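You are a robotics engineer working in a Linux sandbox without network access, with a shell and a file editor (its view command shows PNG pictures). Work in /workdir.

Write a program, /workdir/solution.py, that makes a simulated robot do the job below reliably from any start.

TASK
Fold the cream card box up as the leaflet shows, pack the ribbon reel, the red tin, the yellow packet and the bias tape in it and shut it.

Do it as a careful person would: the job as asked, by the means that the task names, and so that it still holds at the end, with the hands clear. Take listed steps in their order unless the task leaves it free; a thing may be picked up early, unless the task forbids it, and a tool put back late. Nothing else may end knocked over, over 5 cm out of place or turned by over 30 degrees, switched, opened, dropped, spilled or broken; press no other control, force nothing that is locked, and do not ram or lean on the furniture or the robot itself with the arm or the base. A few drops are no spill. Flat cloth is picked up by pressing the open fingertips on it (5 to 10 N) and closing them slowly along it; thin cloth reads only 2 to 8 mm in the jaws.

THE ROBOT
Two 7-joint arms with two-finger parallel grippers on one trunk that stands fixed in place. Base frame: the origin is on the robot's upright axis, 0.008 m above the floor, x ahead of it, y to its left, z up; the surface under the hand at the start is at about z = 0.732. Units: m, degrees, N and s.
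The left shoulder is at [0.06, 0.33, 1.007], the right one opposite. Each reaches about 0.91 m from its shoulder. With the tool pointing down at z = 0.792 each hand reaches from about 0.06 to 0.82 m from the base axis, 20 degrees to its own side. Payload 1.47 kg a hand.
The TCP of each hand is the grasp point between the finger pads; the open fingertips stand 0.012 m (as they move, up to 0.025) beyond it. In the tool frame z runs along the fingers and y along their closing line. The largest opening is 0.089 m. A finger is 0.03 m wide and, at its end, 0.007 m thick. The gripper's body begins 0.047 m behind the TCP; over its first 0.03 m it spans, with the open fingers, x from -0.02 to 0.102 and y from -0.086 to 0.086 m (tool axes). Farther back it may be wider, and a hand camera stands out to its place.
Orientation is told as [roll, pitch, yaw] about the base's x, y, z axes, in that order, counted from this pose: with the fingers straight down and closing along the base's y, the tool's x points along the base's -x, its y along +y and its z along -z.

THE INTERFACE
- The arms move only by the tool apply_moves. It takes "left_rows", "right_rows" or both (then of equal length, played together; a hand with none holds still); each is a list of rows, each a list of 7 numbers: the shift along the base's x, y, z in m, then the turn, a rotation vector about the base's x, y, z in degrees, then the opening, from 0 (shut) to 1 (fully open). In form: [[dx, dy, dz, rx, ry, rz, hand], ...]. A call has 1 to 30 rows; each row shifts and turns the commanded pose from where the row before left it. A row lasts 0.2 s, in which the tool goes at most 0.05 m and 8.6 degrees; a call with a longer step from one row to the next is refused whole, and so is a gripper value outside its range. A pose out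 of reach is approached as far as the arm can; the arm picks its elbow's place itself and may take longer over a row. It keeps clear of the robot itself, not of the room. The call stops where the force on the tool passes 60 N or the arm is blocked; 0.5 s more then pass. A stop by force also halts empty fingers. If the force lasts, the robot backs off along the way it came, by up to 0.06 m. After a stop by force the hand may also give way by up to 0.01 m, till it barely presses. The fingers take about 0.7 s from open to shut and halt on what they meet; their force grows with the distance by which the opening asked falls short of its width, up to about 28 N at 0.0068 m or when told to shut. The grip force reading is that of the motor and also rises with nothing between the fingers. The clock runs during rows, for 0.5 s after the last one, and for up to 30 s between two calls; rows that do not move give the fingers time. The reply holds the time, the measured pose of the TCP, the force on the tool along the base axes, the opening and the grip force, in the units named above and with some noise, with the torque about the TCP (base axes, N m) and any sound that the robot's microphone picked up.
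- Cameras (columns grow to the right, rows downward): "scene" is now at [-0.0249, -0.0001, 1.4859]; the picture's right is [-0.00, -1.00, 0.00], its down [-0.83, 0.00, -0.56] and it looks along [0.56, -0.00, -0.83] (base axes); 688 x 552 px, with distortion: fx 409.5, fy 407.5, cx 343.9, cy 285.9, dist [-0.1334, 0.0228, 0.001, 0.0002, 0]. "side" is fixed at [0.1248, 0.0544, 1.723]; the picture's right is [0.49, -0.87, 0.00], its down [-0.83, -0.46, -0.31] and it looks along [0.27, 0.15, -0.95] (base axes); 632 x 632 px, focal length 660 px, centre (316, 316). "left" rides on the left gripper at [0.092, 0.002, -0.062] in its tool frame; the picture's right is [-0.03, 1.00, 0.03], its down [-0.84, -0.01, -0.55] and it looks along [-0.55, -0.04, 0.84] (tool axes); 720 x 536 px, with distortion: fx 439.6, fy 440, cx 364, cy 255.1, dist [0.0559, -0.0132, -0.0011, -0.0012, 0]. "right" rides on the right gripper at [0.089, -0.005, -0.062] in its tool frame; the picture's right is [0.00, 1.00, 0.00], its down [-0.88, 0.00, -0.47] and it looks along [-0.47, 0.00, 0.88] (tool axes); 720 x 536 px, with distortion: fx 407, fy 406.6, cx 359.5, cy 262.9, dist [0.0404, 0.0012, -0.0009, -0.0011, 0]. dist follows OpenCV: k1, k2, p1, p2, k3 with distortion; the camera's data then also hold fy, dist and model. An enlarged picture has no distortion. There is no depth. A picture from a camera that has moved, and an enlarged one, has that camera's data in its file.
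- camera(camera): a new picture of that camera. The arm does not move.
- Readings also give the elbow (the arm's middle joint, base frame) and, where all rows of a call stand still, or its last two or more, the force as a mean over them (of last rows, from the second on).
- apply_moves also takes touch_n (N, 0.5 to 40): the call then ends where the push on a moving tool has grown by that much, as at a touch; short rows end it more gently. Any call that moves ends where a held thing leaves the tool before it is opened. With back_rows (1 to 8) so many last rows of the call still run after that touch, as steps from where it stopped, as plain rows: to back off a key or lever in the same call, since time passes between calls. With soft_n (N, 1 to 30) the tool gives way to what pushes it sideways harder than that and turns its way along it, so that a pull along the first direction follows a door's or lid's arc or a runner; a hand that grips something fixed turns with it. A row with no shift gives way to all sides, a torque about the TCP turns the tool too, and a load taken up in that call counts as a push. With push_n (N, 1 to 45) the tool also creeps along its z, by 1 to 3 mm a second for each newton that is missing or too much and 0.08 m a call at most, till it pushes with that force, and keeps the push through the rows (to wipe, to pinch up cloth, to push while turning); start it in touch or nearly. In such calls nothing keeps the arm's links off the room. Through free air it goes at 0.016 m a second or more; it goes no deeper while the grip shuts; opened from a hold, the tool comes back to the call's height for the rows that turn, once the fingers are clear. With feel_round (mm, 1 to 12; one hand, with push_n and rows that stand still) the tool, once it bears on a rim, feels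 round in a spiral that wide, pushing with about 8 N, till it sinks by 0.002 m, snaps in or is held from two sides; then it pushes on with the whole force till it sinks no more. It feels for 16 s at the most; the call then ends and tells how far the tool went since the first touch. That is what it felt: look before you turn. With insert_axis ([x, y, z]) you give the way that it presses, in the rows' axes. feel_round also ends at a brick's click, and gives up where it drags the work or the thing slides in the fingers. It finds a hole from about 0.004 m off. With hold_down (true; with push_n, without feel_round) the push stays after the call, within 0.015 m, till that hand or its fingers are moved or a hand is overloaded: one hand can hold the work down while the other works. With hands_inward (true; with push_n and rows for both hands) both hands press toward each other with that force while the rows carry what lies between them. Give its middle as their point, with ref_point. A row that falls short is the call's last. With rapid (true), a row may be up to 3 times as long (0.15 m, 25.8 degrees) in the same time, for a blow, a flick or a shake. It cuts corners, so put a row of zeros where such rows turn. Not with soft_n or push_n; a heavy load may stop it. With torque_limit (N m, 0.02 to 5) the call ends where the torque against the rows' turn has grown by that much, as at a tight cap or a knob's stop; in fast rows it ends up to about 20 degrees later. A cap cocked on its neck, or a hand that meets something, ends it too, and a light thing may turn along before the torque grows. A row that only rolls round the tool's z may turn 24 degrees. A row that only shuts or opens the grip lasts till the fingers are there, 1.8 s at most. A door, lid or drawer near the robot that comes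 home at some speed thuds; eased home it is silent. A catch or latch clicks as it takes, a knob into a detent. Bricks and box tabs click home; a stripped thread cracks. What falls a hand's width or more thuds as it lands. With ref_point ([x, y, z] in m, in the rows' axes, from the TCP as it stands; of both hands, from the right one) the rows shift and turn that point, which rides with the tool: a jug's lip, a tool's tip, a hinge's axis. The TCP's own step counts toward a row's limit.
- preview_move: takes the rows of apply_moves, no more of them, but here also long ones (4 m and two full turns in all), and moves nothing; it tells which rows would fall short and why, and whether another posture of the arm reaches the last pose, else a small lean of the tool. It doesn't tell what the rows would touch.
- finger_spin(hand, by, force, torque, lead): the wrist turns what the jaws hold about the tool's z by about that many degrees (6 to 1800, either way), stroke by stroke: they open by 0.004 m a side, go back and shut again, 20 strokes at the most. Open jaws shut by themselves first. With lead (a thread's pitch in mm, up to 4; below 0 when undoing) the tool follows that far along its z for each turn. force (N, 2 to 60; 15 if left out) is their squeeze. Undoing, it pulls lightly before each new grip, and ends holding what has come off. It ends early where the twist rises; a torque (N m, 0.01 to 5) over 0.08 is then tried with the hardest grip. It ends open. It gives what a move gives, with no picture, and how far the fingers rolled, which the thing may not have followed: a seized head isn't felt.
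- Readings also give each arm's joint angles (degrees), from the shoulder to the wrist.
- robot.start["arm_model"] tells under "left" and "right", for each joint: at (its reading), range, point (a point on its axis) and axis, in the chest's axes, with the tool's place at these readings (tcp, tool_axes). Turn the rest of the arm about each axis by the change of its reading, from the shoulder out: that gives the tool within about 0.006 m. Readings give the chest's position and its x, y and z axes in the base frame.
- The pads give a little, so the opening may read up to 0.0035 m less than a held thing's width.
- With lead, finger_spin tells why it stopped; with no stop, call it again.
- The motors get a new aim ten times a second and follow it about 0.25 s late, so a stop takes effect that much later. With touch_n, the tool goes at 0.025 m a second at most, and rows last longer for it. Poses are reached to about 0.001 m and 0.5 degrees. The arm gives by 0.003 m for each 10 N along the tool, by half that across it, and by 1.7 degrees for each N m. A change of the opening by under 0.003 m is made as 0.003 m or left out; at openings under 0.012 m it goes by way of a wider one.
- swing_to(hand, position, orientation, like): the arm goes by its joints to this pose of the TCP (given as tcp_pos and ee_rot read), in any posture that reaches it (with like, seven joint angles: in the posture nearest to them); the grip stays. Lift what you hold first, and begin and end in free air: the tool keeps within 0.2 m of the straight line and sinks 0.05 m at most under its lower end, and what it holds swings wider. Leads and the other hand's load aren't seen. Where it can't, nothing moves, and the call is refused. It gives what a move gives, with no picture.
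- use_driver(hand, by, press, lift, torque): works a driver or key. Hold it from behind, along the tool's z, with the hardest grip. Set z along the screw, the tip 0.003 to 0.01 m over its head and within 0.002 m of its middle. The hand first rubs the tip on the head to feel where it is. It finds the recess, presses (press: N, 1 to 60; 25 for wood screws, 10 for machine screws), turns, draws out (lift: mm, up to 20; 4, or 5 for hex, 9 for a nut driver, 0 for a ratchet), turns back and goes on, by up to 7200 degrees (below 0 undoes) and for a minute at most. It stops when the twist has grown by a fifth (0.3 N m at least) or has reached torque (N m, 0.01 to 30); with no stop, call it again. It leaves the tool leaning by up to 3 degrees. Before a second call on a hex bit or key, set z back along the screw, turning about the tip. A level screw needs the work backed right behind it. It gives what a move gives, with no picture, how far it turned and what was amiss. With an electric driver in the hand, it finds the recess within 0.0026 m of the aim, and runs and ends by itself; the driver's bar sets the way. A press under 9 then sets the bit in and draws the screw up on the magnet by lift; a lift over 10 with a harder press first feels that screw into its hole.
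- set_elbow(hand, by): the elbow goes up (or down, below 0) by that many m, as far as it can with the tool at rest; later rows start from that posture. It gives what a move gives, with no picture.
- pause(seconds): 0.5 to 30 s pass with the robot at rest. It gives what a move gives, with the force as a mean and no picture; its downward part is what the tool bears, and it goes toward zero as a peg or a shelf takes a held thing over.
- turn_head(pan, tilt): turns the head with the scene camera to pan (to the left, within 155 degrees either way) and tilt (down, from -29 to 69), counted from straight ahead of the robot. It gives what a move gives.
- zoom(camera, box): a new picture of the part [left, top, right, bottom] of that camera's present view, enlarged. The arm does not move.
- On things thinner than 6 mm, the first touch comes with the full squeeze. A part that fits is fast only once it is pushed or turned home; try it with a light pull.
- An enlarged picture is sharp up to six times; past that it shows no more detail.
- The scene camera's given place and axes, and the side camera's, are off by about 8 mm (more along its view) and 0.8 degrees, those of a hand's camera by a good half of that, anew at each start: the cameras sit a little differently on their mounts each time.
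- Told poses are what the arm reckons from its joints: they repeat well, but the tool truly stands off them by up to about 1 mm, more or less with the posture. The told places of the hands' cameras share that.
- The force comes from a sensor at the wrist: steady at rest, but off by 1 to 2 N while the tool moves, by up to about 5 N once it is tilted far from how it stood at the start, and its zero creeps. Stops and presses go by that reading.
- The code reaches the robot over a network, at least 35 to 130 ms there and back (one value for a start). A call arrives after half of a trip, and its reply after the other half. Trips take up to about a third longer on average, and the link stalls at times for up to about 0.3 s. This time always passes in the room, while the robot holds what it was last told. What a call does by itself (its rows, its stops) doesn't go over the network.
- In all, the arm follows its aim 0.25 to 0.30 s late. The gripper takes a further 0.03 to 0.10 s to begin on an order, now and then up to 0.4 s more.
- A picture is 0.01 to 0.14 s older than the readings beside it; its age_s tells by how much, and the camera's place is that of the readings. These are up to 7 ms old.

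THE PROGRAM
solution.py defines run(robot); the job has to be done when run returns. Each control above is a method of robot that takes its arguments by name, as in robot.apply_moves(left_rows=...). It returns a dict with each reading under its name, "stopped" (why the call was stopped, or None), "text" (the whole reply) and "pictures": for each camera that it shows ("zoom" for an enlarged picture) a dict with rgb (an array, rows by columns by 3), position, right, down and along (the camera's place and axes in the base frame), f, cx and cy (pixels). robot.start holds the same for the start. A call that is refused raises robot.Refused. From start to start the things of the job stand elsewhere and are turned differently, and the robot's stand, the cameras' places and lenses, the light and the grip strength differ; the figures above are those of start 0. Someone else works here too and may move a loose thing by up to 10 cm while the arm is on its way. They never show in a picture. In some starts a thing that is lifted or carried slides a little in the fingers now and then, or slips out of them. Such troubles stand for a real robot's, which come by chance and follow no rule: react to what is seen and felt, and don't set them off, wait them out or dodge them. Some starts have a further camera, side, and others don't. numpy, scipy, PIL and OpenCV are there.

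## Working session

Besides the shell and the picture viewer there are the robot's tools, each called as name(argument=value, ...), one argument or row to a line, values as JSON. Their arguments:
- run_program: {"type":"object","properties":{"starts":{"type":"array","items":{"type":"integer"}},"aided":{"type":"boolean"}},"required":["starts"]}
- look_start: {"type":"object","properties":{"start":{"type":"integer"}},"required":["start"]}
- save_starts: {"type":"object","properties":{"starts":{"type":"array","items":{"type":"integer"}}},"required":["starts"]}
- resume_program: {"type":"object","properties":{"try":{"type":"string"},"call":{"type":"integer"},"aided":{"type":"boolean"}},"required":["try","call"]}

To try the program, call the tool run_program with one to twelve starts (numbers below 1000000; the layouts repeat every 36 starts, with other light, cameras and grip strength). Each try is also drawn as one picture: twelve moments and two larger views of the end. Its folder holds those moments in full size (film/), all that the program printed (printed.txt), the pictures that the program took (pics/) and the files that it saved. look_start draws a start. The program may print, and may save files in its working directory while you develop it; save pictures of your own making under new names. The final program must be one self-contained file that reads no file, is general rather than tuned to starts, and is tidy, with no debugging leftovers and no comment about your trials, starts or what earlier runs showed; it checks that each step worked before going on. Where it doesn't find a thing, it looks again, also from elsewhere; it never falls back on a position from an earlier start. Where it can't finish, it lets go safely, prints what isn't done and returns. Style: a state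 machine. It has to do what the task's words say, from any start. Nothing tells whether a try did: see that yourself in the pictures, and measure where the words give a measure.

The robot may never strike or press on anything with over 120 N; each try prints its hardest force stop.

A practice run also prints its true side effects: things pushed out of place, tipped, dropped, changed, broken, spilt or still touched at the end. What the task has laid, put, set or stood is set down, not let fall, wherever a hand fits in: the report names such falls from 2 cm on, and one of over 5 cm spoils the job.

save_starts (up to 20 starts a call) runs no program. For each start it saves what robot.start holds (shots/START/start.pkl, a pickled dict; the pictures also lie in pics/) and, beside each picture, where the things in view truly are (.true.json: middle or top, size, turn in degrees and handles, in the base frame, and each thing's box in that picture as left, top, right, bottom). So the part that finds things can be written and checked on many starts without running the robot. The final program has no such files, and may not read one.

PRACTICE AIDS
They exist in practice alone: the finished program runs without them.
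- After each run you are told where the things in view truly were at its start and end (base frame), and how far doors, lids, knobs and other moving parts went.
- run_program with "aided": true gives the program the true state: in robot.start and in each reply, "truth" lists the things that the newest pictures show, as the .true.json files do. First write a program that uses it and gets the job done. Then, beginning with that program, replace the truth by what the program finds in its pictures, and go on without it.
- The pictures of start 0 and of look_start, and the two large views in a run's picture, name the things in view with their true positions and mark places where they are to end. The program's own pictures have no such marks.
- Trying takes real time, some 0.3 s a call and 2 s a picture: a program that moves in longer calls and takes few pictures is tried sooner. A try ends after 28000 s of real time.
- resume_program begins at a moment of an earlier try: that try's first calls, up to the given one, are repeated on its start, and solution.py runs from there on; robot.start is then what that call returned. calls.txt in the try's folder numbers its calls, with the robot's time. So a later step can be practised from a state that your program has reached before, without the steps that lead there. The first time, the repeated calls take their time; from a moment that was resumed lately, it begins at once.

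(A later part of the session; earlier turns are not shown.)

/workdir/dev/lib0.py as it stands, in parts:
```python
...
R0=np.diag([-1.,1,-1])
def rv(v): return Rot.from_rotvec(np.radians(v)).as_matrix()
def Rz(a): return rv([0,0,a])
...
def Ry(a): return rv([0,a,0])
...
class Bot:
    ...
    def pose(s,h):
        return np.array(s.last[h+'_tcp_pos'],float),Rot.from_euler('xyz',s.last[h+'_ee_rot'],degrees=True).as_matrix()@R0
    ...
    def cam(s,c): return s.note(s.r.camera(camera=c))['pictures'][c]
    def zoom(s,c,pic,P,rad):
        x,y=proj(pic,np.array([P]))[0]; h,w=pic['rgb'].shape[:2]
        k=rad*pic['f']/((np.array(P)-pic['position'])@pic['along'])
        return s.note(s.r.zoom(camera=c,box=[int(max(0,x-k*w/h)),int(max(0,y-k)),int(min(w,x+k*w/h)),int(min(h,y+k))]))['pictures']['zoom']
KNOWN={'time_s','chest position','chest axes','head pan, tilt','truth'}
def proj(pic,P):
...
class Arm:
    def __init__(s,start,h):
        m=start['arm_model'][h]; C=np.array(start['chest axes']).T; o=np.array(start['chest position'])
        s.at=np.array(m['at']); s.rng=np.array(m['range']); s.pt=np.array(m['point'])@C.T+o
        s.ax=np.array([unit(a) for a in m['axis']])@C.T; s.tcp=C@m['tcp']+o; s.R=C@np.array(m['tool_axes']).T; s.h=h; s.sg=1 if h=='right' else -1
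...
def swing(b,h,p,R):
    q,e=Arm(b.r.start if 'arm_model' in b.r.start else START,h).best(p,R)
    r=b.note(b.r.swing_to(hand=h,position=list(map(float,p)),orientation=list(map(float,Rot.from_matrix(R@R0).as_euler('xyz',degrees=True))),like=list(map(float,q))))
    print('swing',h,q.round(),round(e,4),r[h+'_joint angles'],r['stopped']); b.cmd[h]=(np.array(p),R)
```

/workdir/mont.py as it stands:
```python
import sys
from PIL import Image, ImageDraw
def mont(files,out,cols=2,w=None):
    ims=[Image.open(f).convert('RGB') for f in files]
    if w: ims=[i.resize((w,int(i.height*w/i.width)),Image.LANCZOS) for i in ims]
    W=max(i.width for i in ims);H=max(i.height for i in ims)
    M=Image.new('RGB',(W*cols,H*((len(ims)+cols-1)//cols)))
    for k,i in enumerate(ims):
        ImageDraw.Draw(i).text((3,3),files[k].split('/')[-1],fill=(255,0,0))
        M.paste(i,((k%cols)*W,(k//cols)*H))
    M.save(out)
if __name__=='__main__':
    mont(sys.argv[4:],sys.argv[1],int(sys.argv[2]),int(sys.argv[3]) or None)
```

View /workdir/m.png

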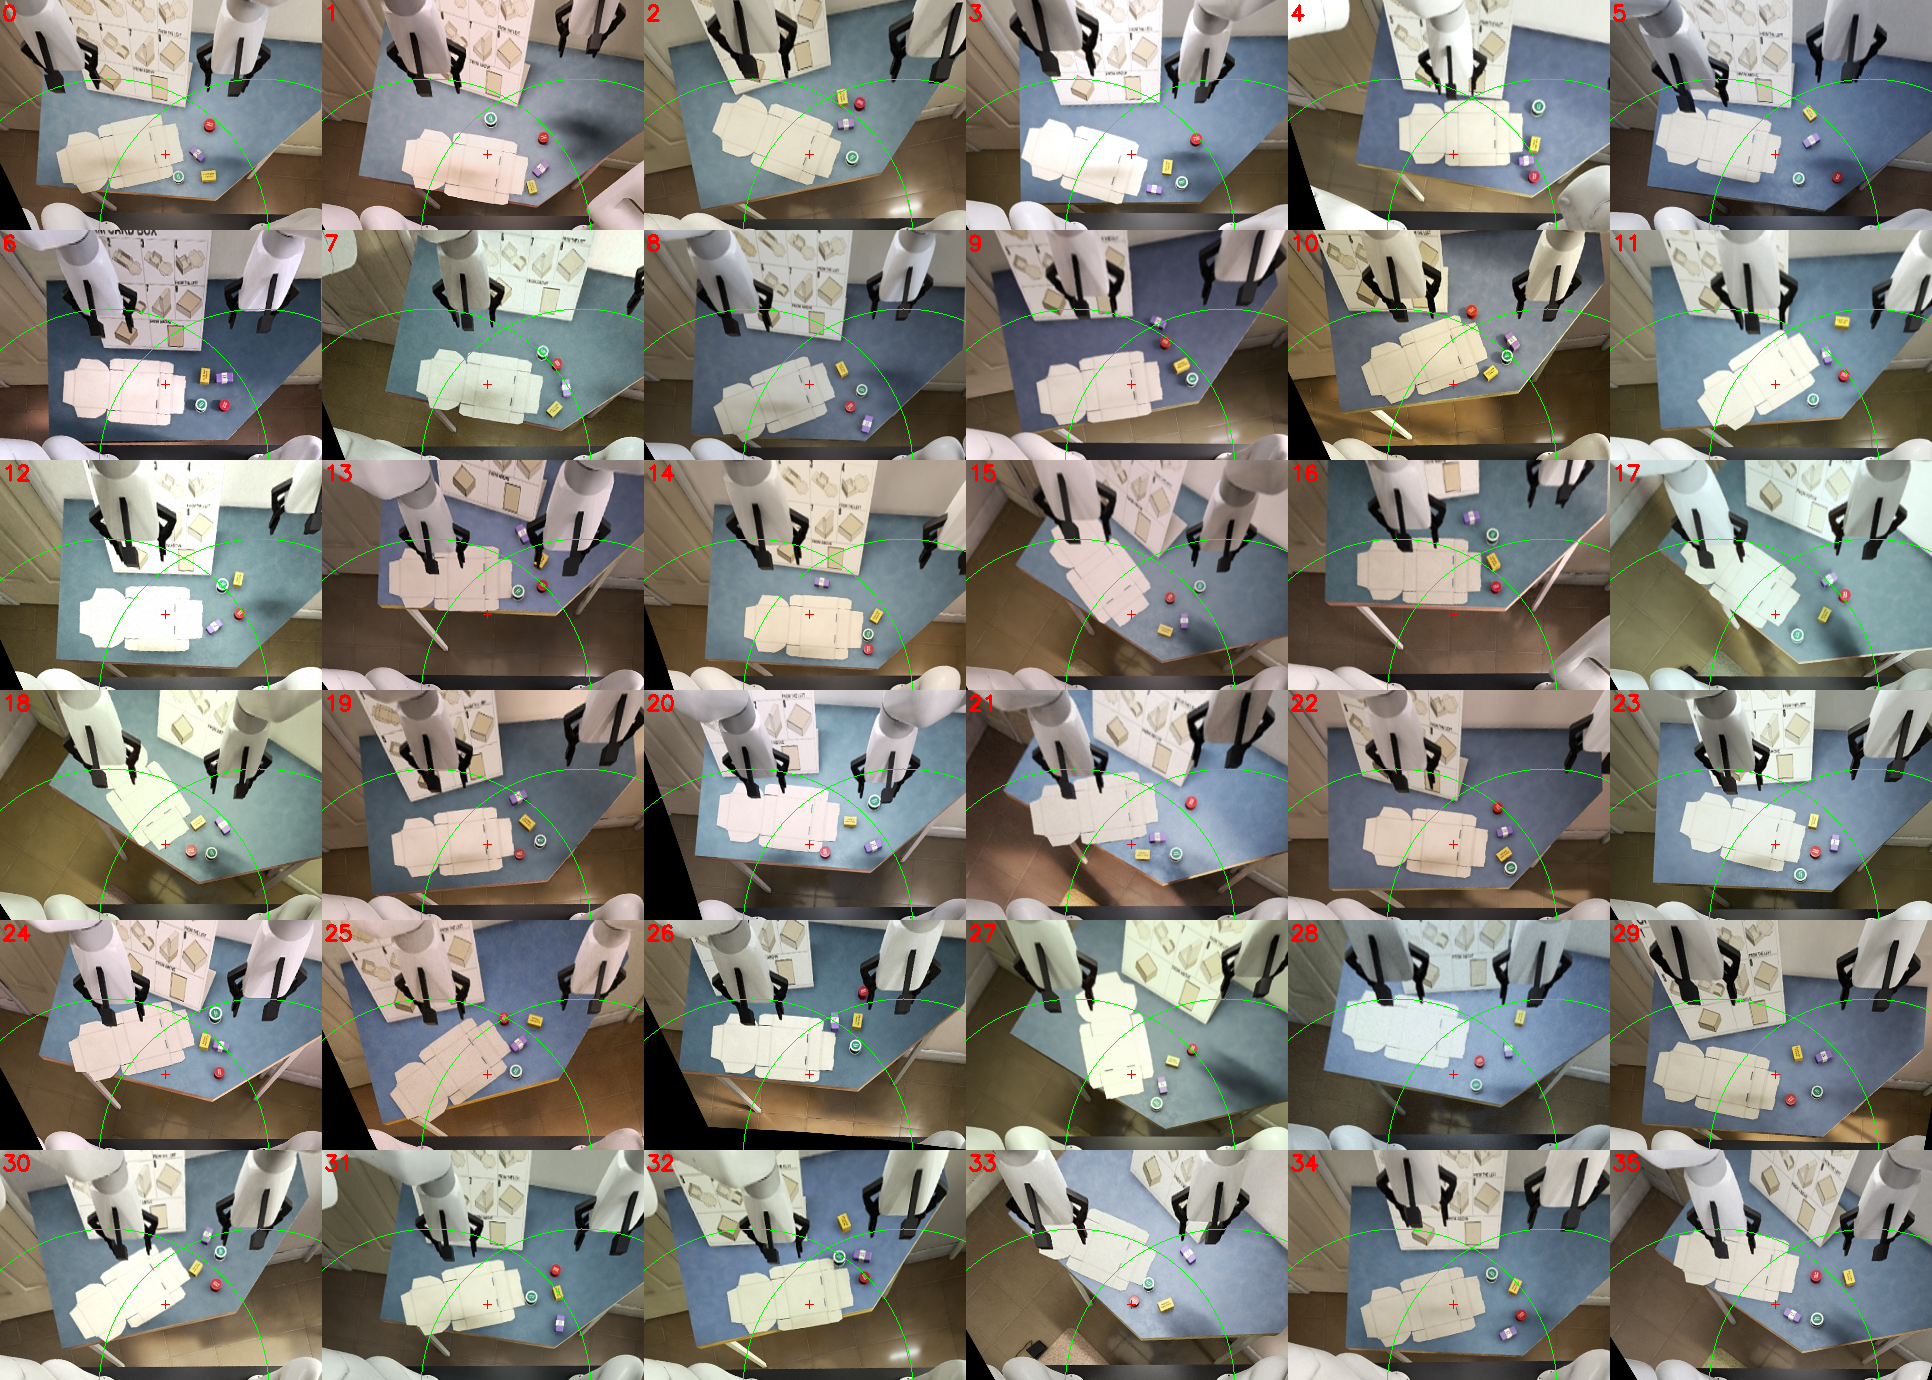

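```bash
cd /workdir; cat >> dev/lib0.py <<'E'
import sys
NAMES=['right side','left side','right front ear','left front ear','right back ear','left back ear','front wall','wall top','inner wall','back wall','lid','right lid wing','left lid wing','lid flap']
SHORT='Sr Sl EFr EFl EBr EBl F T I B L Wr Wl Fl'.split()
def tipz(g): return 0.0243-0.0123*g**2.0 if g<1 else 0.012
class X:
    """experiment helper in the box frame (mm)"""
    def __init__(s,robot,z0):
        sys.stdout=open('log.txt','w',buffering=1)
        s.b=Bot(robot); s.z0=z0; s.prev={}
        if 'box' not in s.b.T: s.b.cam('side')
        s.loc()
    def loc(s):
        T={t['name']:t for t in s.b.last['truth']}; t=s.b.T['box']; s.c=np.array(t['centre']); s.c[2]=s.z0; s.B=Rz(t['yaw'])
    def W(s,u,v,w): return s.c+s.B@np.array([u,v,w])/1000
    def inv(s,p): return s.B.T@(p-s.c)*1000
    def ori(s,cam,lean=0,to=0):
        "camera heading, top leaning by lean toward heading to (box frame)"
        return s.B@rv(lean*np.array([-np.sin(np.radians(to)),np.cos(np.radians(to)),0]))@Rz(cam+180)@R0
    def at(s,P,R,g,off=None):
        off=np.array([0,0,tipz(g)]) if off is None else off
        return (s.W(*P)-R@off,R,g)
    def go(s,h,wps,**k): return s.b.go(**{h:wps},**k)
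    def sh(s,tag,h=None,off=None):
        b=s.b; T={t['name'][15:]:t for t in b.last['truth']}; o=tag+' '
        if h:
            p,R=b.pose(h); off=np.array([0,0,tipz(b.g[h])]) if off is None else off
            o+='%s F%s '%(s.inv(p+R@off).round(1),(s.B.T@b.F(h)).round(1))
        for n,k in zip(NAMES,SHORT):
            if n in T and abs(T[n]['now']-s.prev.get(k,0))>0.6: o+='%s=%.0f '%(k,T[n]['now']); s.prev[k]=T[n]['now']
        t=b.T['box']; st='box %s %g %g'%(s.inv(np.array(t['centre'])).round(),t['yaw'],t['tilt'])
        if st!=s.prev.get('box'): o+=st; s.prev['box']=st
        print(' '.join(o.split()))
    def up(s,h,w=130):
        p,R=s.b.cmd[h]; s.go(h,[([p[0],p[1],max(p[2],s.z0+w/1000)],R)])
    def travel(s,h,wp,w=130):
        s.up(h,w); p=np.array(wp[0]); p[2]=max(p[2],s.z0+w/1000)
        if Rot.from_matrix(wp[1]@s.b.cmd[h][1].T).magnitude()>0.9: swing(s.b,h,p,wp[1])
        s.go(h,[(p,wp[1],wp[2]),wp])
    def hold(s,h,u,v,R,g=1,N=18,w=3):
        low=16*abs(R[2,0])
        s.travel(h,s.at((u,v,w+low+5),R,g))
        s.go(h,[s.at((u,v,w+low-8),R,g)],step=0.001,touch_n=3)
        p=s.b.cmd[h][0]; s.go(h,[(p+[0,0,-N/1700],)]+[(None,)]*2)
        F=s.b.F(h); s.go(h,[(s.b.cmd[h][0]+np.array([F[0],F[1],F[2]-N])/2000,)]+[(None,)]*2); s.sh('hold',h)
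    def lift(s,h,hinge,out,L,cam,top,N=7,a1=60,drop=12):
        "hinge (u,v); out = heading of the panel"
        d=np.array([np.cos(np.radians(out)),np.sin(np.radians(out)),0]); H=np.array([*hinge,0.]); Z=np.array([0,0,1.])
        R=s.ori(cam,3,out); off=np.array([0,0.0445*np.sign(R[:,1]@s.B@d),0.012]); b=s.b
        tip=lambda r,w: s.at(H+r*d+w*Z,R,1,off)
        s.travel(h,tip(L+6,6)); s.go(h,[tip(L+6,-2)],step=0.001,touch_n=3)
        p,M=b.pose(h); w0=s.inv(p+M@off)[2]; s.sh('touch',h,off)
        for r in np.arange(L-1,L-12,-2):
            s.go(h,[tip(r,w0-1.3)]+[(None,)]*2)
            if b.F(h)@s.B@d>N: break
        s.sh('in %g'%(L-r),h,off)
        c,n=lambda a:np.cos(np.radians(a)),lambda a:np.sin(np.radians(a))
        s.go(h,[tip(r*c(a),w0+r*n(a)) for a in range(5,a1+1,5)]); s.sh('lifted',h,off)
        s.go(h,[tip((L+3)*c(a1-15),(L+3)*n(a1-15)),tip(L+4,L*n(25)),tip(L+4,max(3,L*n(25)-drop))]); s.sh('off',h,off)
        s.go(h,[tip(L*c(a),max(3,1.5+L*n(a)-drop)) for a in range(30,min(top,90)+1,10)]); s.sh('90',h,off)
        if top>90:
            s.go(h,[tip((L-drop)*c(a),1.5+(L-drop)*n(a)) for a in np.linspace(100,top,7)]+[(None,)]); s.sh('over',h,off)
        return tip,off
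    def ear(s,h,su,sv,R,al=76,top=165):
        a=np.radians(al); e=np.array([su*np.cos(a),0,np.sin(a)]); n=np.array([-su*np.sin(a),0,np.cos(a)]); V=np.array([0,sv,0.])
        def P(be,gap=16):
            t=np.radians(be); p=np.array([su*86.5,sv*78.2,1.5])+38*e+35*(np.cos(t)*V+np.sin(t)*n)+gap*(np.sin(t)*V-np.cos(t)*n)
            return s.at((p[0],p[1],26+8*np.sin(t)),R,0)
        s.travel(h,P(0,32))
        for seg in (range(0,91,15),range(100,top+1,5)):
            s.go(h,[P(be) for be in seg]+[(None,)]); s.sh('ear',h)
        s.go(h,[P(be) for be in range(top,69,-15)]); s.sh('earback',h); s.up(h)
E
python3 - <<'E'
import pickle
d=pickle.load(open('/workdir/shots/0/start.pkl','rb'))
open('/workdir/dev/lib0.py','a').write('START='+repr({k:d[k] for k in('arm_model','chest axes','chest position')})+'\n')
s=open('/workdir/dev/lib0.py').read()
s=s.replace("    print('swing',h,q.round(),round(e,4),r[h+'_joint angles'],r['stopped']); b.cmd","    (e>1e-3 or r['stopped']) and print('swing',h,q.round(),round(e,4),r[h+'_joint angles'],r['stopped']); b.cmd")
open('/workdir/dev/lib0.py','w').write(s)
E
cat > dev/e5.py <<'E'
def run(robot):
    x=X(robot,0.7325); b=x.b
    swing(b,'left',x.W(0,200,250),x.ori(90)); swing(b,'right',x.W(0,-250,250),x.ori(90,30,-90))
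    x.hold('right',0,-70,x.ori(90,40,-90),g=0.7)
    for su in (1,-1):
        x.loc()
        tip,off=x.lift('left',(su*86.5,25),90-90*su,53.2,90,143)
        x.go('left',[tip(0,45),tip(25,45)]); x.up('left'); x.sh('rest')
    b.cam('side')
    for su in (1,-1):
        x.loc(); x.ear('left',su,1,x.ori(90)); b.cam('left'); x.sh('rest')
    x.up('right'); x.travel('right',x.at((0,-200,130),x.ori(0),0))
    x.loc(); x.hold('left',0,110,x.ori(90,15,90)); b.cam('side')
    for su in (1,-1):
        x.loc(); x.ear('right',su,-1,x.ori(0)); x.sh('rest')
    x.travel('right',x.at((0,-200,130),x.ori(0),0))
    pic=b.cam('scene'); b.zoom('scene',pic,x.W(0,0,20),0.17); x.sh('end')
E
cat dev/lib0.py dev/e5.py > solution.py
cat > last.sh <<'E'
#!/bin/bash
# last.sh ncols width npics : show log of the last run and montage its last pictures
cd /workdir; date; D=$(ls -d runs/* | tail -1); echo $D $(wc -l < $D/calls.txt) calls; cat $D/log.txt
[ -n "$1" ] && python3 mont.py m.png $1 $2 $(ls $D/pics/*.png | tail -$3)
E
chmod +x last.sh
```

```text
(no output)
```

run_program(
  starts=[22],
  aided=true,
)

```text
start 22: the program ran to its end; ended at 128 s after 78 calls; force stops 0; side effects: notions box back is still touched; picture: runs/013_start22/film.png
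truly, at the start (base frame, m): cream card box middle [0.445, 0.124, 0.734], turned -7.0 degrees; ribbon reel middle [0.332, -0.173, 0.742], turned -69.0 degrees; cream card box inside top [0.445, 0.126, 0.736], turned -7.0 degrees; red tin middle [0.593, -0.119, 0.741], turned 35.0 degrees; yellow packet middle [0.392, -0.145, 0.741], turned -53.0 degrees; bias tape middle [0.491, -0.148, 0.741], turned -74.0 degrees; cream card box back wall middle [0.457, 0.231, 0.734], turned to -0.0 degrees (shut 90.0, open 0.0); cream card box left side middle [0.332, 0.137, 0.734], turned to -0.0 degrees (shut 90.0, open 0.0); cream card box left back ear middle [0.345, 0.244, 0.734], turned to 0.0 degrees (shut 90.0, open 0.0); cream card box right side middle [0.557, 0.111, 0.734], turned to -0.0 degrees (shut 90.0, open 0.0); cream card box front wall middle [0.432, 0.016, 0.734], turned to -0.0 degrees (shut 90.0, open 0.0); cream card box right back ear middle [0.569, 0.218, 0.734], turned to 0.0 degrees (shut 90.0, open 0.0); cream card box wall top middle [0.429, -0.013, 0.734], turned to -0.0 degrees (shut 90.0, open 0.0); cream card box left front ear middle [0.32, 0.03, 0.734], turned to -0.0 degrees (shut 90.0, open 0.0); cream card box lid middle [0.469, 0.334, 0.734], turned to 0.0 degrees (shut 90.0, open 0.0); cream card box right front ear middle [0.545, 0.004, 0.734], turned to -0.0 degrees (shut 90.0, open 0.0)
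truly, at the end (base frame, m): cream card box middle [0.444, 0.124, 0.734], turned -6.0 degrees; ribbon reel middle [0.332, -0.173, 0.742], turned -69.0 degrees; cream card box inside top [0.444, 0.126, 0.736], turned -6.0 degrees; red tin middle [0.593, -0.119, 0.741], turned 35.0 degrees; yellow packet middle [0.392, -0.145, 0.741], turned -53.0 degrees; bias tape middle [0.491, -0.148, 0.741], turned -74.0 degrees; cream card box back wall middle [0.456, 0.232, 0.734], turned to -0.0 degrees (shut 90.0, open 0.0); cream card box lid middle [0.467, 0.334, 0.734], turned to 0.1 degrees (shut 90.0, open 0.0); cream card box right back ear middle [0.568, 0.219, 0.735], turned to 0.0 degrees (shut 90.0, open 0.0); cream card box left back ear middle [0.343, 0.243, 0.734], turned to 0.0 degrees (shut 90.0, open 0.0); cream card box right lid wing middle [0.569, 0.326, 0.734], turned to 0.0 degrees (shut 90.0, open 0.0); cream card box left lid wing middle [0.365, 0.348, 0.734], turned to 0.0 degrees (shut 90.0, open 0.0); cream card box inner wall middle [0.426, -0.043, 0.734], turned to 0.0 degrees (shut 90.0, open 0.0); cream card box right side middle [0.557, 0.112, 0.735], turned to 1.2 degrees (shut 90.0, open 0.0); cream card box left side middle [0.332, 0.136, 0.734], turned to 0.2 degrees (shut 90.0, open 0.0); cream card box wall top middle [0.429, -0.013, 0.734], turned to 0.0 degrees (shut 90.0, open 0.0)
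truly, parts that move: cream card box back wall turns from 90 (shut) to 0 (open) degrees: -0 at the start, -0.1 to -0 on the way, -0 at the end; cream card box left side turns from 90 (shut) to 0 (open) degrees: -0 at the start, -0 to 0.2 on the way, 0.2 at the end; cream card box left back ear turns from 90 (shut) to 0 (open) degrees: 0 at the start, 0 to 0 on the way, 0 at the end; cream card box right side turns from 90 (shut) to 0 (open) degrees: -0 at the start, -0 to 1.3 on the way, 1.2 at the end; cream card box front wall turns from 90 (shut) to 0 (open) degrees: -0 at the start, -0 to -0 on the way, -0 at the end; cream card box right back ear turns from 90 (shut) to 0 (open) degrees: 0 at the start, 0 to 0 on the way, 0 at the end; cream card box wall top turns from 90 (shut) to 0 (open) degrees: -0 at the start, -0 to -0 on the way, 0 at the end; cream card box left front ear turns from 90 (shut) to 0 (open) degrees: -0 at the start, -0 to -0 on the way, 0 at the end
```

```bash
/workdir/last.sh 1 0 1
```

```text
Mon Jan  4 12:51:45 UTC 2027
runs/013_start22 78 calls
hold [ 0.2 -69.9 13.7] F[-0. 0.3 15.5] box [0. 0. 1.] -7 0
touch [146.2 25. 0.7] F[-0.5 -0.1 1. ]
in 11 [129.3 25.5 0.6] F[3.7 1.1 1.5] box [-9. -0. 1.] -6 0
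lifted [106.4 24.7 36.6] F[0.2 0.1 0. ] Sr=1 box [-11. -0. 1.] -6 0
off [143. 25. 9.5] F[0. 0. 0.3]
90 [85.6 24.3 41.9] F[0.1 0.1 0.2]
over [52.6 24.9 25.2] F[ 0.3 -0.1 0. ]
rest
touch [-146. 24.8 0.7] F[0. 0. 0.1] box [0. 0. 1.] -6 0
in 11 [-129.9 25.1 0.3] F[-3.4 0. 5.2] box [ 9. -0. 1.] -6 0
lifted [-107.8 24.9 37.1] F[-0.1 -0.1 0. ] box [10. 0. 1.] -6 0
off [-143.9 24.9 10.4] F[0.1 0.1 0. ]
90 [-86.4 24.8 42.8] F[0. 0. 0.]
over [-53.7 25.3 26.1] F[-0.1 0.2 0.4]
rest
ear [61.5 94.5 34. ] F[-0.1 0.3 -0.1] box [0. 0. 1.] -6 0
ear [71.5 48.4 28. ] F[-0.1 0.2 -0.1]
earback [ 65.9 103. 33.9] F[ 0. 0. -0.2]
rest
ear [-61. 93.6 34.3] F[-0.2 0.5 0.1]
ear [-71.9 48.1 28.8] F[-0. 0.1 0. ]
earback [-66.1 102.7 33.9] F[ 0.3 0.3 -0.2]
rest
hold [ 1. 109.6 6.4] F[-1.5 0.5 14.8]
ear [ 61.8 -94.4 34.1] F[-0.2 -0.2 -0.3]
ear [ 71.4 -48.7 27.6] F[-0.1 -0.4 -0.3]
earback [ 66.5 -102.8 34. ] F[ 0. -0.3 0.1]
rest
ear [-61.4 -94.4 34. ] F[-0.4 -0.2 -0.2]
ear [-71.9 -48.7 27.8] F[ 0. -0.2 -0.2]
earback [ -67.5 -103.1 33.8] F[-0.1 -0.6 0. ]
rest
end
```

View /workdir/m.png

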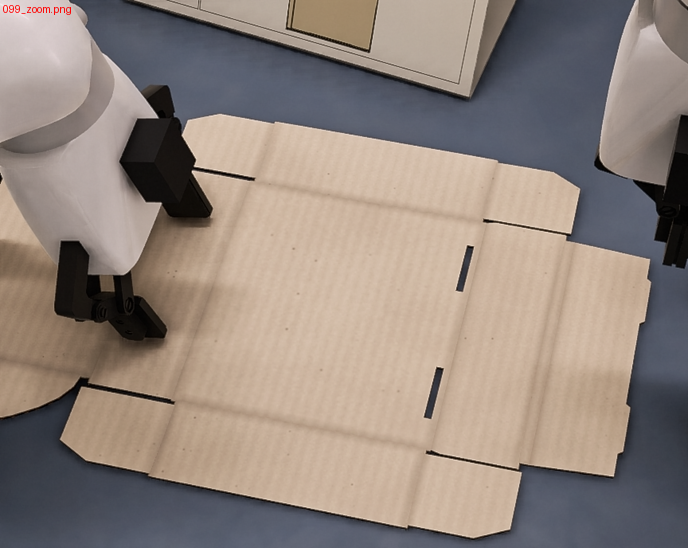

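```bash
cd /workdir; python3 - <<'E'
s=open('dev/lib0.py').read()
s=s.replace("""        p=s.b.cmd[h][0]; s.go(h,[(p+[0,0,-N/1700],)]+[(None,)]*2)
        F=s.b.F(h); s.go(h,[(s.b.cmd[h][0]+np.array([F[0],F[1],F[2]-N])/2000,)]+[(None,)]*2); s.sh('hold',h)
""","""        s.press(h,N)
    def press(s,h,N=18):
        F0=s.b.F(h)
        for i in range(3):
            F=s.b.F(h)
            if F[2]>N-2: break
            s.go(h,[(s.b.cmd[h][0]+np.array([F[0],F[1],F[2]-N])/1700,)]+[(None,)]*2)
        s.sh('hold(was %.0f)'%F0[2],h)
""")
s=s.replace("s.sh('touch',h,off)","s.press('left' if h=='right' else 'right',20)")
s=s.replace("s.sh('lifted',h,off)","s.sh('lifted',h,off); assert np.linalg.norm(b.F(h))>2")
open('dev/lib0.py','w').write(s)
E
cat dev/lib0.py dev/e5.py > solution.py
```

```text
(no output)
```

run_program(
  starts=[22],
  aided=true,
)

```text
start 22: the program crashed; ended at 29 s after 14 calls; force stops 0; side effects: notions box is still touched; notions box front is still touched; picture: runs/014_start22/film.png
truly, at the start (base frame, m): cream card box middle [0.445, 0.124, 0.734], turned -7.0 degrees; ribbon reel middle [0.332, -0.173, 0.742], turned -69.0 degrees; cream card box inside top [0.445, 0.126, 0.736], turned -7.0 degrees; red tin middle [0.593, -0.119, 0.741], turned 35.0 degrees; yellow packet middle [0.392, -0.145, 0.741], turned -53.0 degrees; bias tape middle [0.491, -0.148, 0.741], turned -74.0 degrees; cream card box back wall middle [0.457, 0.231, 0.734], turned to -0.0 degrees (shut 90.0, open 0.0); cream card box left side middle [0.332, 0.137, 0.734], turned to -0.0 degrees (shut 90.0, open 0.0); cream card box left back ear middle [0.345, 0.244, 0.734], turned to 0.0 degrees (shut 90.0, open 0.0); cream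 card box right side middle [0.557, 0.111, 0.734], turned to -0.0 degrees (shut 90.0, open 0.0); cream card box front wall middle [0.432, 0.016, 0.734], turned to -0.0 degrees (shut 90.0, open 0.0); cream card box right back ear middle [0.569, 0.218, 0.734], turned to 0.0 degrees (shut 90.0, open 0.0); cream card box wall top middle [0.429, -0.013, 0.734], turned to -0.0 degrees (shut 90.0, open 0.0); cream card box left front ear middle [0.32, 0.03, 0.734], turned to -0.0 degrees (shut 90.0, open 0.0); cream card box lid middle [0.469, 0.334, 0.734], turned to 0.0 degrees (shut 90.0, open 0.0); cream card box right front ear middle [0.545, 0.004, 0.734], turned to -0.0 degrees (shut 90.0, open 0.0)
truly, at the end (base frame, m): cream card box middle [0.444, 0.125, 0.734], turned -6.0 degrees; ribbon reel middle [0.332, -0.173, 0.742], turned -69.0 degrees; cream card box inside top [0.444, 0.126, 0.736], turned -6.0 degrees; red tin middle [0.593, -0.119, 0.741], turned 35.0 degrees; yellow packet middle [0.392, -0.145, 0.741], turned -53.0 degrees; bias tape middle [0.491, -0.148, 0.741], turned -74.0 degrees; cream card box front wall middle [0.433, 0.017, 0.734], turned to 0.7 degrees (shut 90.0, open 0.0); cream card box wall top middle [0.43, -0.013, 0.735], turned to 0.0 degrees (shut 90.0, open 0.0); cream card box right side middle [0.557, 0.113, 0.734], turned to 0.0 degrees (shut 90.0, open 0.0); cream card box inner wall middle [0.426, -0.042, 0.735], turned to -0.0 degrees (shut 90.0, open 0.0); cream card box right back ear middle [0.568, 0.22, 0.734], turned to -0.0 degrees (shut 90.0, open 0.0); cream card box right front ear middle [0.545, 0.006, 0.734], turned to 0.2 degrees (shut 90.0, open 0.0); cream card box back wall middle [0.456, 0.232, 0.734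], turned to -0.0 degrees (shut 90.0, open 0.0); cream card box left front ear middle [0.32, 0.03, 0.735], turned to 1.0 degrees (shut 90.0, open 0.0); cream card box left side middle [0.332, 0.137, 0.734], turned to 0.0 degrees (shut 90.0, open 0.0); cream card box right lid wing middle [0.569, 0.327, 0.734], turned to -0.0 degrees (shut 90.0, open 0.0)
truly, parts that move: cream card box back wall turns from 90 (shut) to 0 (open) degrees: -0 at the start, -0.1 to -0 on the way, -0 at the end; cream card box left side turns from 90 (shut) to 0 (open) degrees: -0 at the start, -0 to -0 on the way, 0 at the end; cream card box left back ear turns from 90 (shut) to 0 (open) degrees: 0 at the start, 0 to 0 on the way, -0 at the end; cream card box right side turns from 90 (shut) to 0 (open) degrees: -0 at the start, -0 to 0.1 on the way, 0 at the end; cream card box front wall turns from 90 (shut) to 0 (open) degrees: -0 at the start, -0 to 0.7 on the way, 0.7 at the end; cream card box right back ear turns from 90 (shut) to 0 (open) degrees: 0 at the start, 0 to 0 on the way, -0 at the end; cream card box wall top turns from 90 (shut) to 0 (open) degrees: -0 at the start, -0 to -0 on the way, 0 at the end; cream card box left front ear turns from 90 (shut) to 0 (open) degrees: -0 at the start, -0 to 1 on the way, 1 at the end
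Traceback (most recent call last):
  File "solution.py", line 177, in run
    tip,off=x.lift('left',(su*86.5,25),90-90*su,53.2,90,143)
            ~~~~~~^^^^^^^^^^^^^^^^^^^^^^^^^^^^^^^^^^^^^^^^^^
  File "solution.py", line 155, in lift
    s.go(h,[tip(r*c(a),w0+r*n(a)) for a in range(5,a1+1,5)]); s.sh('lifted',h,off); assert np.linalg.norm(b.F(h))>2
                                                                                           ^^^^^^^^^^^^^^^^^^^^^^^^
AssertionError
```

```bash
/workdir/last.sh 1 0 1
```

```text
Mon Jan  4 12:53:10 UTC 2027
runs/014_start22 14 calls
hold(was 0) [ 1. -69.7 13.3] F[-2.3 -3.6 17.6] box [0. 0. 1.] -7 0
hold(was 3) [ 1.9 -69.8 13.2] F[-3.6 -4.5 20.5]
in 5 [138.2 25.1 0.6] F[ 8. -0.3 0.5] box [0. 0. 1.] -6 0
lifted [109.7 24.6 41.5] F[0.1 0.2 0. ] EFl=1 F=1 box [-1. 1. 1.] -6 0
```

View /workdir/m.png

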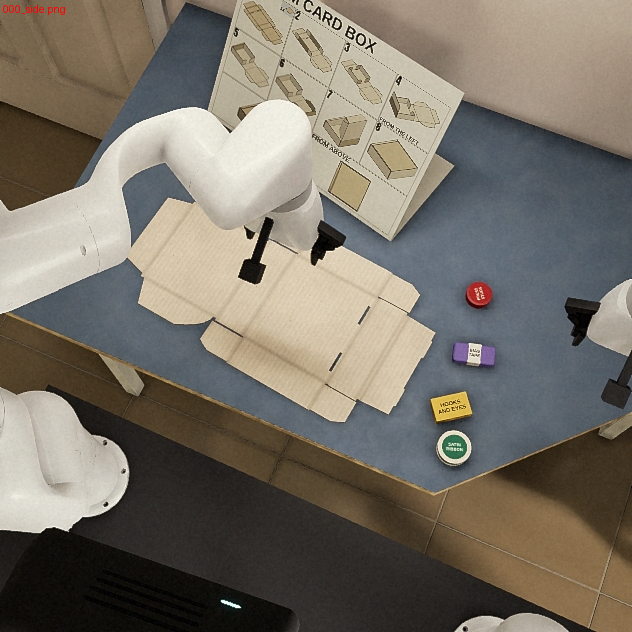

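```bash
cd /workdir; cat > dev/e6.py <<'E'
def run(robot):
    x=X(robot,0.7325); b=x.b; h='left'
    swing(b,'left',x.W(0,200,250),x.ori(90)); swing(b,'right',x.W(0,-250,250),x.ori(90,30,-90))
    x.hold('right',-20,-65,x.ori(-90,20,-90),g=1); b.cam('left')
    c,n=lambda a:np.cos(np.radians(a)),lambda a:np.sin(np.radians(a))
    for roll,pitch in ((2.5,0),(2.5,15),(2.5,30),(8,0)):
        x.loc()
        R=x.B@Ry(roll)@x.B.T@x.ori(-90,pitch,90) if pitch>90 else x.B@Ry(roll)@x.B.T@x.ori(90,min(pitch,27),90)
        off=np.array([0.015 if pitch else 0,0.0445,0.012])
        tip=lambda r,w: x.at((86.5+r,25,w),R,1,off)
        def st():
            p,M=b.pose(h); q=x.inv(p+M@off); F=x.B.T@b.F(h); return '(%.1f %.1f|%.1f %.1f|%.0f)'%(q[0]-139.7,q[2],F[0],F[2],b.T['right side']['now'])
        x.travel(h,tip(59,6),w=0); x.go(h,[tip(59,-4)],step=0.001,touch_n=3)
        p,M=b.pose(h); w0=x.inv(p+M@off)[2]; print('== roll',roll,'pitch',pitch,'w0 %.1f'%w0); x.press('right',22)
        o=''
        for d in (1.5,0.5,-0.5,-1,-1.5,-2,-3,-4):
            x.go(h,[tip(53.2+d,w0+6),(None,),tip(53.2+d,w0+3),tip(53.2+d,w0-0.5),(None,)]); o+=st(); x.go(h,[tip(53.2+d,w0+6)])
        print('profile',o)
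        for d in (2,3,4.5,6):
            x.go(h,[tip(58,w0+8),tip(58,w0-1),(None,)]); x.go(h,[tip(53.2-d,w0-1),(None,)],step=0.002); o=st(); r=53.2-d
            for a in (5,10,14):
                x.go(h,[tip(r*c(a),w0+r*n(a))]); o+=st()
            print('d',d,o); x.go(h,[tip(58,w0+8)])
E
cat dev/lib0.py dev/e6.py > solution.py
```

```text
(no output)
```

run_program(
  starts=[22],
  aided=true,
)

```text
start 22: the program ran to its end; ended at 228 s after 186 calls; force stops 0; side effects: notions box is still touched; picture: runs/015_start22/film.png
truly, at the start (base frame, m): cream card box middle [0.445, 0.124, 0.734], turned -7.0 degrees; ribbon reel middle [0.332, -0.173, 0.742], turned -69.0 degrees; cream card box inside top [0.445, 0.126, 0.736], turned -7.0 degrees; red tin middle [0.593, -0.119, 0.741], turned 35.0 degrees; yellow packet middle [0.392, -0.145, 0.741], turned -53.0 degrees; bias tape middle [0.491, -0.148, 0.741], turned -74.0 degrees; cream card box back wall middle [0.457, 0.231, 0.734], turned to -0.0 degrees (shut 90.0, open 0.0); cream card box left side middle [0.332, 0.137, 0.734], turned to -0.0 degrees (shut 90.0, open 0.0); cream card box left back ear middle [0.345, 0.244, 0.734], turned to 0.0 degrees (shut 90.0, open 0.0); cream card box right side middle [0.557, 0.111, 0.734], turned to -0.0 degrees (shut 90.0, open 0.0); cream card box front wall middle [0.432, 0.016, 0.734], turned to -0.0 degrees (shut 90.0, open 0.0); cream card box right back ear middle [0.569, 0.218, 0.734], turned to 0.0 degrees (shut 90.0, open 0.0); cream card box wall top middle [0.429, -0.013, 0.734], turned to -0.0 degrees (shut 90.0, open 0.0); cream card box left front ear middle [0.32, 0.03, 0.734], turned to -0.0 degrees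 (shut 90.0, open 0.0); cream card box lid middle [0.469, 0.334, 0.734], turned to 0.0 degrees (shut 90.0, open 0.0); cream card box right front ear middle [0.545, 0.004, 0.734], turned to -0.0 degrees (shut 90.0, open 0.0)
truly, at the end (base frame, m): cream card box middle [0.443, 0.128, 0.734], turned -4.0 degrees; ribbon reel middle [0.332, -0.173, 0.742], turned -69.0 degrees; cream card box inside top [0.443, 0.13, 0.736], turned -4.0 degrees; red tin middle [0.593, -0.119, 0.741], turned 35.0 degrees; yellow packet middle [0.392, -0.145, 0.741], turned -53.0 degrees; bias tape middle [0.491, -0.148, 0.741], turned -74.0 degrees; cream card box right side middle [0.555, 0.119, 0.734], turned to 0.0 degrees (shut 90.0, open 0.0); cream card box front wall middle [0.434, 0.02, 0.734], turned to 0.0 degrees (shut 90.0, open 0.0); cream card box wall top middle [0.432, -0.009, 0.734], turned to -0.0 degrees (shut 90.0, open 0.0); cream card box right back ear middle [0.564, 0.227, 0.734], turned to 0.0 degrees (shut 90.0, open 0.0); cream card box inner wall middle [0.429, -0.039, 0.734], turned to -0.0 degrees (shut 90.0, open 0.0); cream card box left front ear middle [0.321, 0.03, 0.734], turned to 0.0 degrees (shut 90.0, open 0.0); cream card box left side middle [0.33, 0.137, 0.734], turned to 0.0 degrees (shut 90.0, open 0.0); cream card box right front ear middle [0.547, 0.012, 0.734], turned to 0.0 degrees (shut 90.0, open 0.0); cream card box back wall middle [0.451, 0.236, 0.734], turned to -0.0 degrees (shut 90.0, open 0.0); cream card box right lid wing middle [0.562, 0.334, 0.734], turned to 0.0 degrees (shut 90.0, open 0.0)
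truly, parts that move: cream card box back wall turns from 90 (shut) to 0 (open) degrees: -0 at the start, -0 to -0 on the way, -0 at the end; cream card box left side turns from 90 (shut) to 0 (open) degrees: -0 at the start, -0 to -0 on the way, 0 at the end; cream card box left back ear turns from 90 (shut) to 0 (open) degrees: 0 at the start, 0 to 0 on the way, -0 at the end; cream card box right side turns from 90 (shut) to 0 (open) degrees: -0 at the start, -0 to 12.6 on the way, 0 at the end; cream card box front wall turns from 90 (shut) to 0 (open) degrees: -0 at the start, -0 to -0 on the way, 0 at the end; cream card box right back ear turns from 90 (shut) to 0 (open) degrees: 0 at the start, 0 to 0 on the way, 0 at the end; cream card box wall top turns from 90 (shut) to 0 (open) degrees: -0 at the start, -0 to -0 on the way, -0 at the end; cream card box left front ear turns from 90 (shut) to 0 (open) degrees: -0 at the start, -0 to -0 on the way, 0 at the end
```

```bash
/workdir/last.sh
```

```text
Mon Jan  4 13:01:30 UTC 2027
runs/015_start22 186 calls
hold(was 0) [-19. -63.8 7.1] F[-3.3 -4.3 17. ] box [0. 0. 1.] -7 0
== roll 2.5 pitch 0 w0 0.5
hold(was 2) [-14.2 -61.7 4.2] F[-1.3 -2.6 23.5]
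profile (0.8 0.9|-0.2 1.6|0)(-0.1 0.6|-0.3 1.9|0)(-0.3 0.4|0.0 2.8|0)(-0.8 0.6|2.6 1.1|-0)(-0.3 1.8|1.0 3.8|-0)(-0.9 2.2|0.7 3.6|-0)(-2.1 2.0|0.6 3.7|-0)(-2.8 2.6|0.3 3.4|-0)
d 2 (-0.4 0.6|1.8 2.7|-0)(-1.2 4.2|4.9 -1.1|4)(-3.9 8.1|0.0 0.1|0)(-4.2 12.5|0.1 0.2|0)
d 3 (-0.8 0.5|3.6 2.2|0)(-1.4 5.5|6.1 -1.4|6)(-5.0 8.2|0.1 0.0|0)(-5.0 11.6|0.1 -0.1|0)
d 4.5 (-1.2 1.0|6.7 -0.1|0)(-1.7 5.9|8.1 -1.1|6)(-2.0 9.0|8.6 -1.5|9)(-7.1 11.1|-0.0 -0.3|0)
d 6 (-1.4 1.0|9.3 -0.2|0)(-2.1 6.4|9.3 -1.1|6)(-2.7 9.9|9.3 -1.3|10)(-3.4 12.4|9.4 -1.5|13)
== roll 2.5 pitch 15 w0 0.4
hold(was 3) [-13. -60.8 4.2] F[-3. -4.9 20.4] box [0. 0. 1.] -6 0
profile (1.5 0.7|-0.8 1.5|0)(0.3 0.6|-0.5 1.7|-0)(0.0 0.4|2.4 1.7|-0)(-0.2 1.3|3.0 2.0|-0)(0.1 1.1|2.5 1.0|-0)(0.1 1.1|2.4 2.0|-0)(-0.1 1.3|2.8 1.8|-0)(-2.1 2.5|0.5 3.6|-0)
d 2 (0.1 0.6|3.8 0.6|-0)(-0.2 5.3|4.9 -1.3|5)(-3.4 8.7|0.4 -0.2|0)(-3.0 12.7|0.1 -0.2|0)
d 3 (-0.1 0.6|5.1 -0.1|0)(-0.4 4.5|5.4 -1.5|4)(-3.9 8.1|0.4 -0.2|0)(-4.1 12.3|0.1 -0.5|0)
d 4.5 (-0.2 0.6|6.3 0.3|0)(-0.7 5.1|6.4 -1.4|5)(-1.3 8.7|6.6 -1.7|8)(-6.2 11.7|0.2 0.0|-0)
d 6 (-0.9 1.4|7.6 0.2|1)(-1.4 5.4|7.9 -1.0|5)(-2.1 8.9|8.0 -1.6|9)(-6.6 11.8|0.5 0.1|0)
== roll 2.5 pitch 30 w0 0.8
hold(was 3) [-11.6 -61.5 4.4] F[-3.5 -5.3 21. ]
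profile (0.4 0.6|-0.6 1.8|0)(-0.4 0.5|1.0 2.8|-0)(-0.7 0.6|1.0 1.6|0)(-0.6 0.5|2.3 0.8|-0)(-0.7 1.4|2.3 2.2|-0)(-0.9 1.4|3.5 1.5|-0)(-2.0 2.5|0.4 3.2|-0)(-3.2 2.4|0.3 3.5|-0)
d 2 (-0.7 0.7|4.6 0.5|1)(-1.2 5.0|5.1 -1.3|5)(-4.1 8.3|0.6 0.1|0)(-5.3 11.7|-0.0 -0.2|0)
d 3 (-0.9 0.4|5.0 1.3|0)(-1.4 4.7|5.9 -1.3|5)(-2.2 8.6|6.8 -1.5|8)(-6.2 11.6|0.3 -0.2|-0)
d 4.5 (-1.2 0.7|6.7 0.7|0)(-1.9 5.2|7.3 -1.2|5)(-2.7 9.2|7.7 -1.8|9)(-7.2 11.1|0.3 -0.1|0)
d 6 (-2.0 0.9|8.4 -0.3|0)(-2.6 5.3|8.0 -1.1|5)(-3.3 9.5|8.5 -1.8|10)(-8.6 11.1|-0.0 -0.1|0)
== roll 8 pitch 0 w0 1.1
hold(was 3) [-10.5 -60.9 4.3] F[-3.1 -4.9 21.5] box [0. 0. 1.] -5 0
profile (0.9 1.0|-0.2 1.9|0)(-0.4 1.1|0.0 0.5|0)(-0.4 2.0|0.6 2.5|-0)(-0.8 2.5|0.4 2.6|-0)(-1.0 2.6|0.3 2.6|-0)(-1.3 2.6|0.5 2.8|-0)(-2.3 2.5|0.3 2.7|-0)(-3.6 3.0|0.4 3.1|-0)
d 2 (-0.5 1.1|5.2 0.1|0)(-1.1 5.8|5.5 -1.3|5)(-3.9 9.6|0.1 -0.2|0)(-3.9 13.2|-0.0 -0.1|0)
d 3 (-0.8 1.1|5.4 -0.2|0)(-1.2 6.1|6.2 -1.2|6)(-4.8 9.4|0.1 -0.1|-0)(-4.9 12.7|-0.1 -0.2|-0)
d 4.5 (-1.0 2.3|7.5 -0.4|1)(-1.4 6.7|7.8 -1.1|6)(-2.3 9.7|7.2 -1.1|10)(-6.8 12.6|-0.1 -0.2|0)
d 6 (-1.4 2.6|8.8 -0.2|2)(-2.1 6.7|8.8 -0.6|6)(-2.9 10.6|9.1 -1.3|10)(-8.4 12.0|0.2 0.1|0)
```

```bash
cd /workdir
cat > dev/e6.py <<'E'
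def run(robot):
    z0=[t for t in robot.start['truth'] if t['name']=='cream card box'][0]['foot_top_z'][0]
    x=X(robot,z0); b=x.b; h='left'
    swing(b,'left',x.W(0,200,250),x.ori(90)); swing(b,'right',x.W(0,-250,250),x.ori(-90,10,-90))
    c,n=lambda a:np.cos(np.radians(a)),lambda a:np.sin(np.radians(a))
    R=x.ori(90,2.5,0); off=np.array([0,0.0445,0.012])
    tip=lambda r,w,v=10: x.at((86.5+r,v,w),R,1,off)
    def st():
        p,M=b.pose(h); q=x.inv(p+M@off); F=x.B.T@(b.F(h)-F0); a=b.T['right side']['now']; return '(%.1f %.1f|r%.1f t%.1f y%.1f|%.1f)'%(q[0]-86.5-53.2*c(a),q[2]-53.2*n(a)-w0,F[0]*c(a)+F[2]*n(a),F[0]*n(a)-F[2]*c(a),F[1],a)
    x.travel(h,tip(59,6)); x.go(h,[(None,)]*3); F0=b.F(h); x.go(h,[tip(59,-4)],step=0.001,touch_n=3); b.cam('left')
    p,M=b.pose(h); w0=x.inv(p+M@off)[2]
    x.hold('right',-95,0,x.ori(-90,15,-90),g=0.5,N=38)
    x.go(h,[tip(59,w0-4,0),tip(59,w0-4,20)],step=0.002); print('table',st())
    x.go(h,[tip(59,w0+8,0),tip(35,w0+8,0),tip(35,w0-1,0),tip(35,w0-1,20)],step=0.002); print('card',st())
    x.go(h,[tip(35,w0+8,20),tip(58,w0+8,-5),tip(58,w0-1,-5),tip(49,w0-.5,-5),tip(49,w0,15)],step=0.002); print('edge',st())
    x.go(h,[tip(58,w0,15)])
    for d in (10,):
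        x.go(h,[tip(58,w0+8),tip(58,w0-1),(None,)]); x.go(h,[tip(53.2-d,w0-1.5),(None,)],step=0.002); o=st(); r=53.2-d
        for a in (5,10,15,20,30,45):
            x.go(h,[tip(r*c(a),w0+r*n(a))],step=0.004); o+=st()
        print('d',d,o)
E
cat dev/lib0.py dev/e6.py > solution.py
```

```text
(no output)
```

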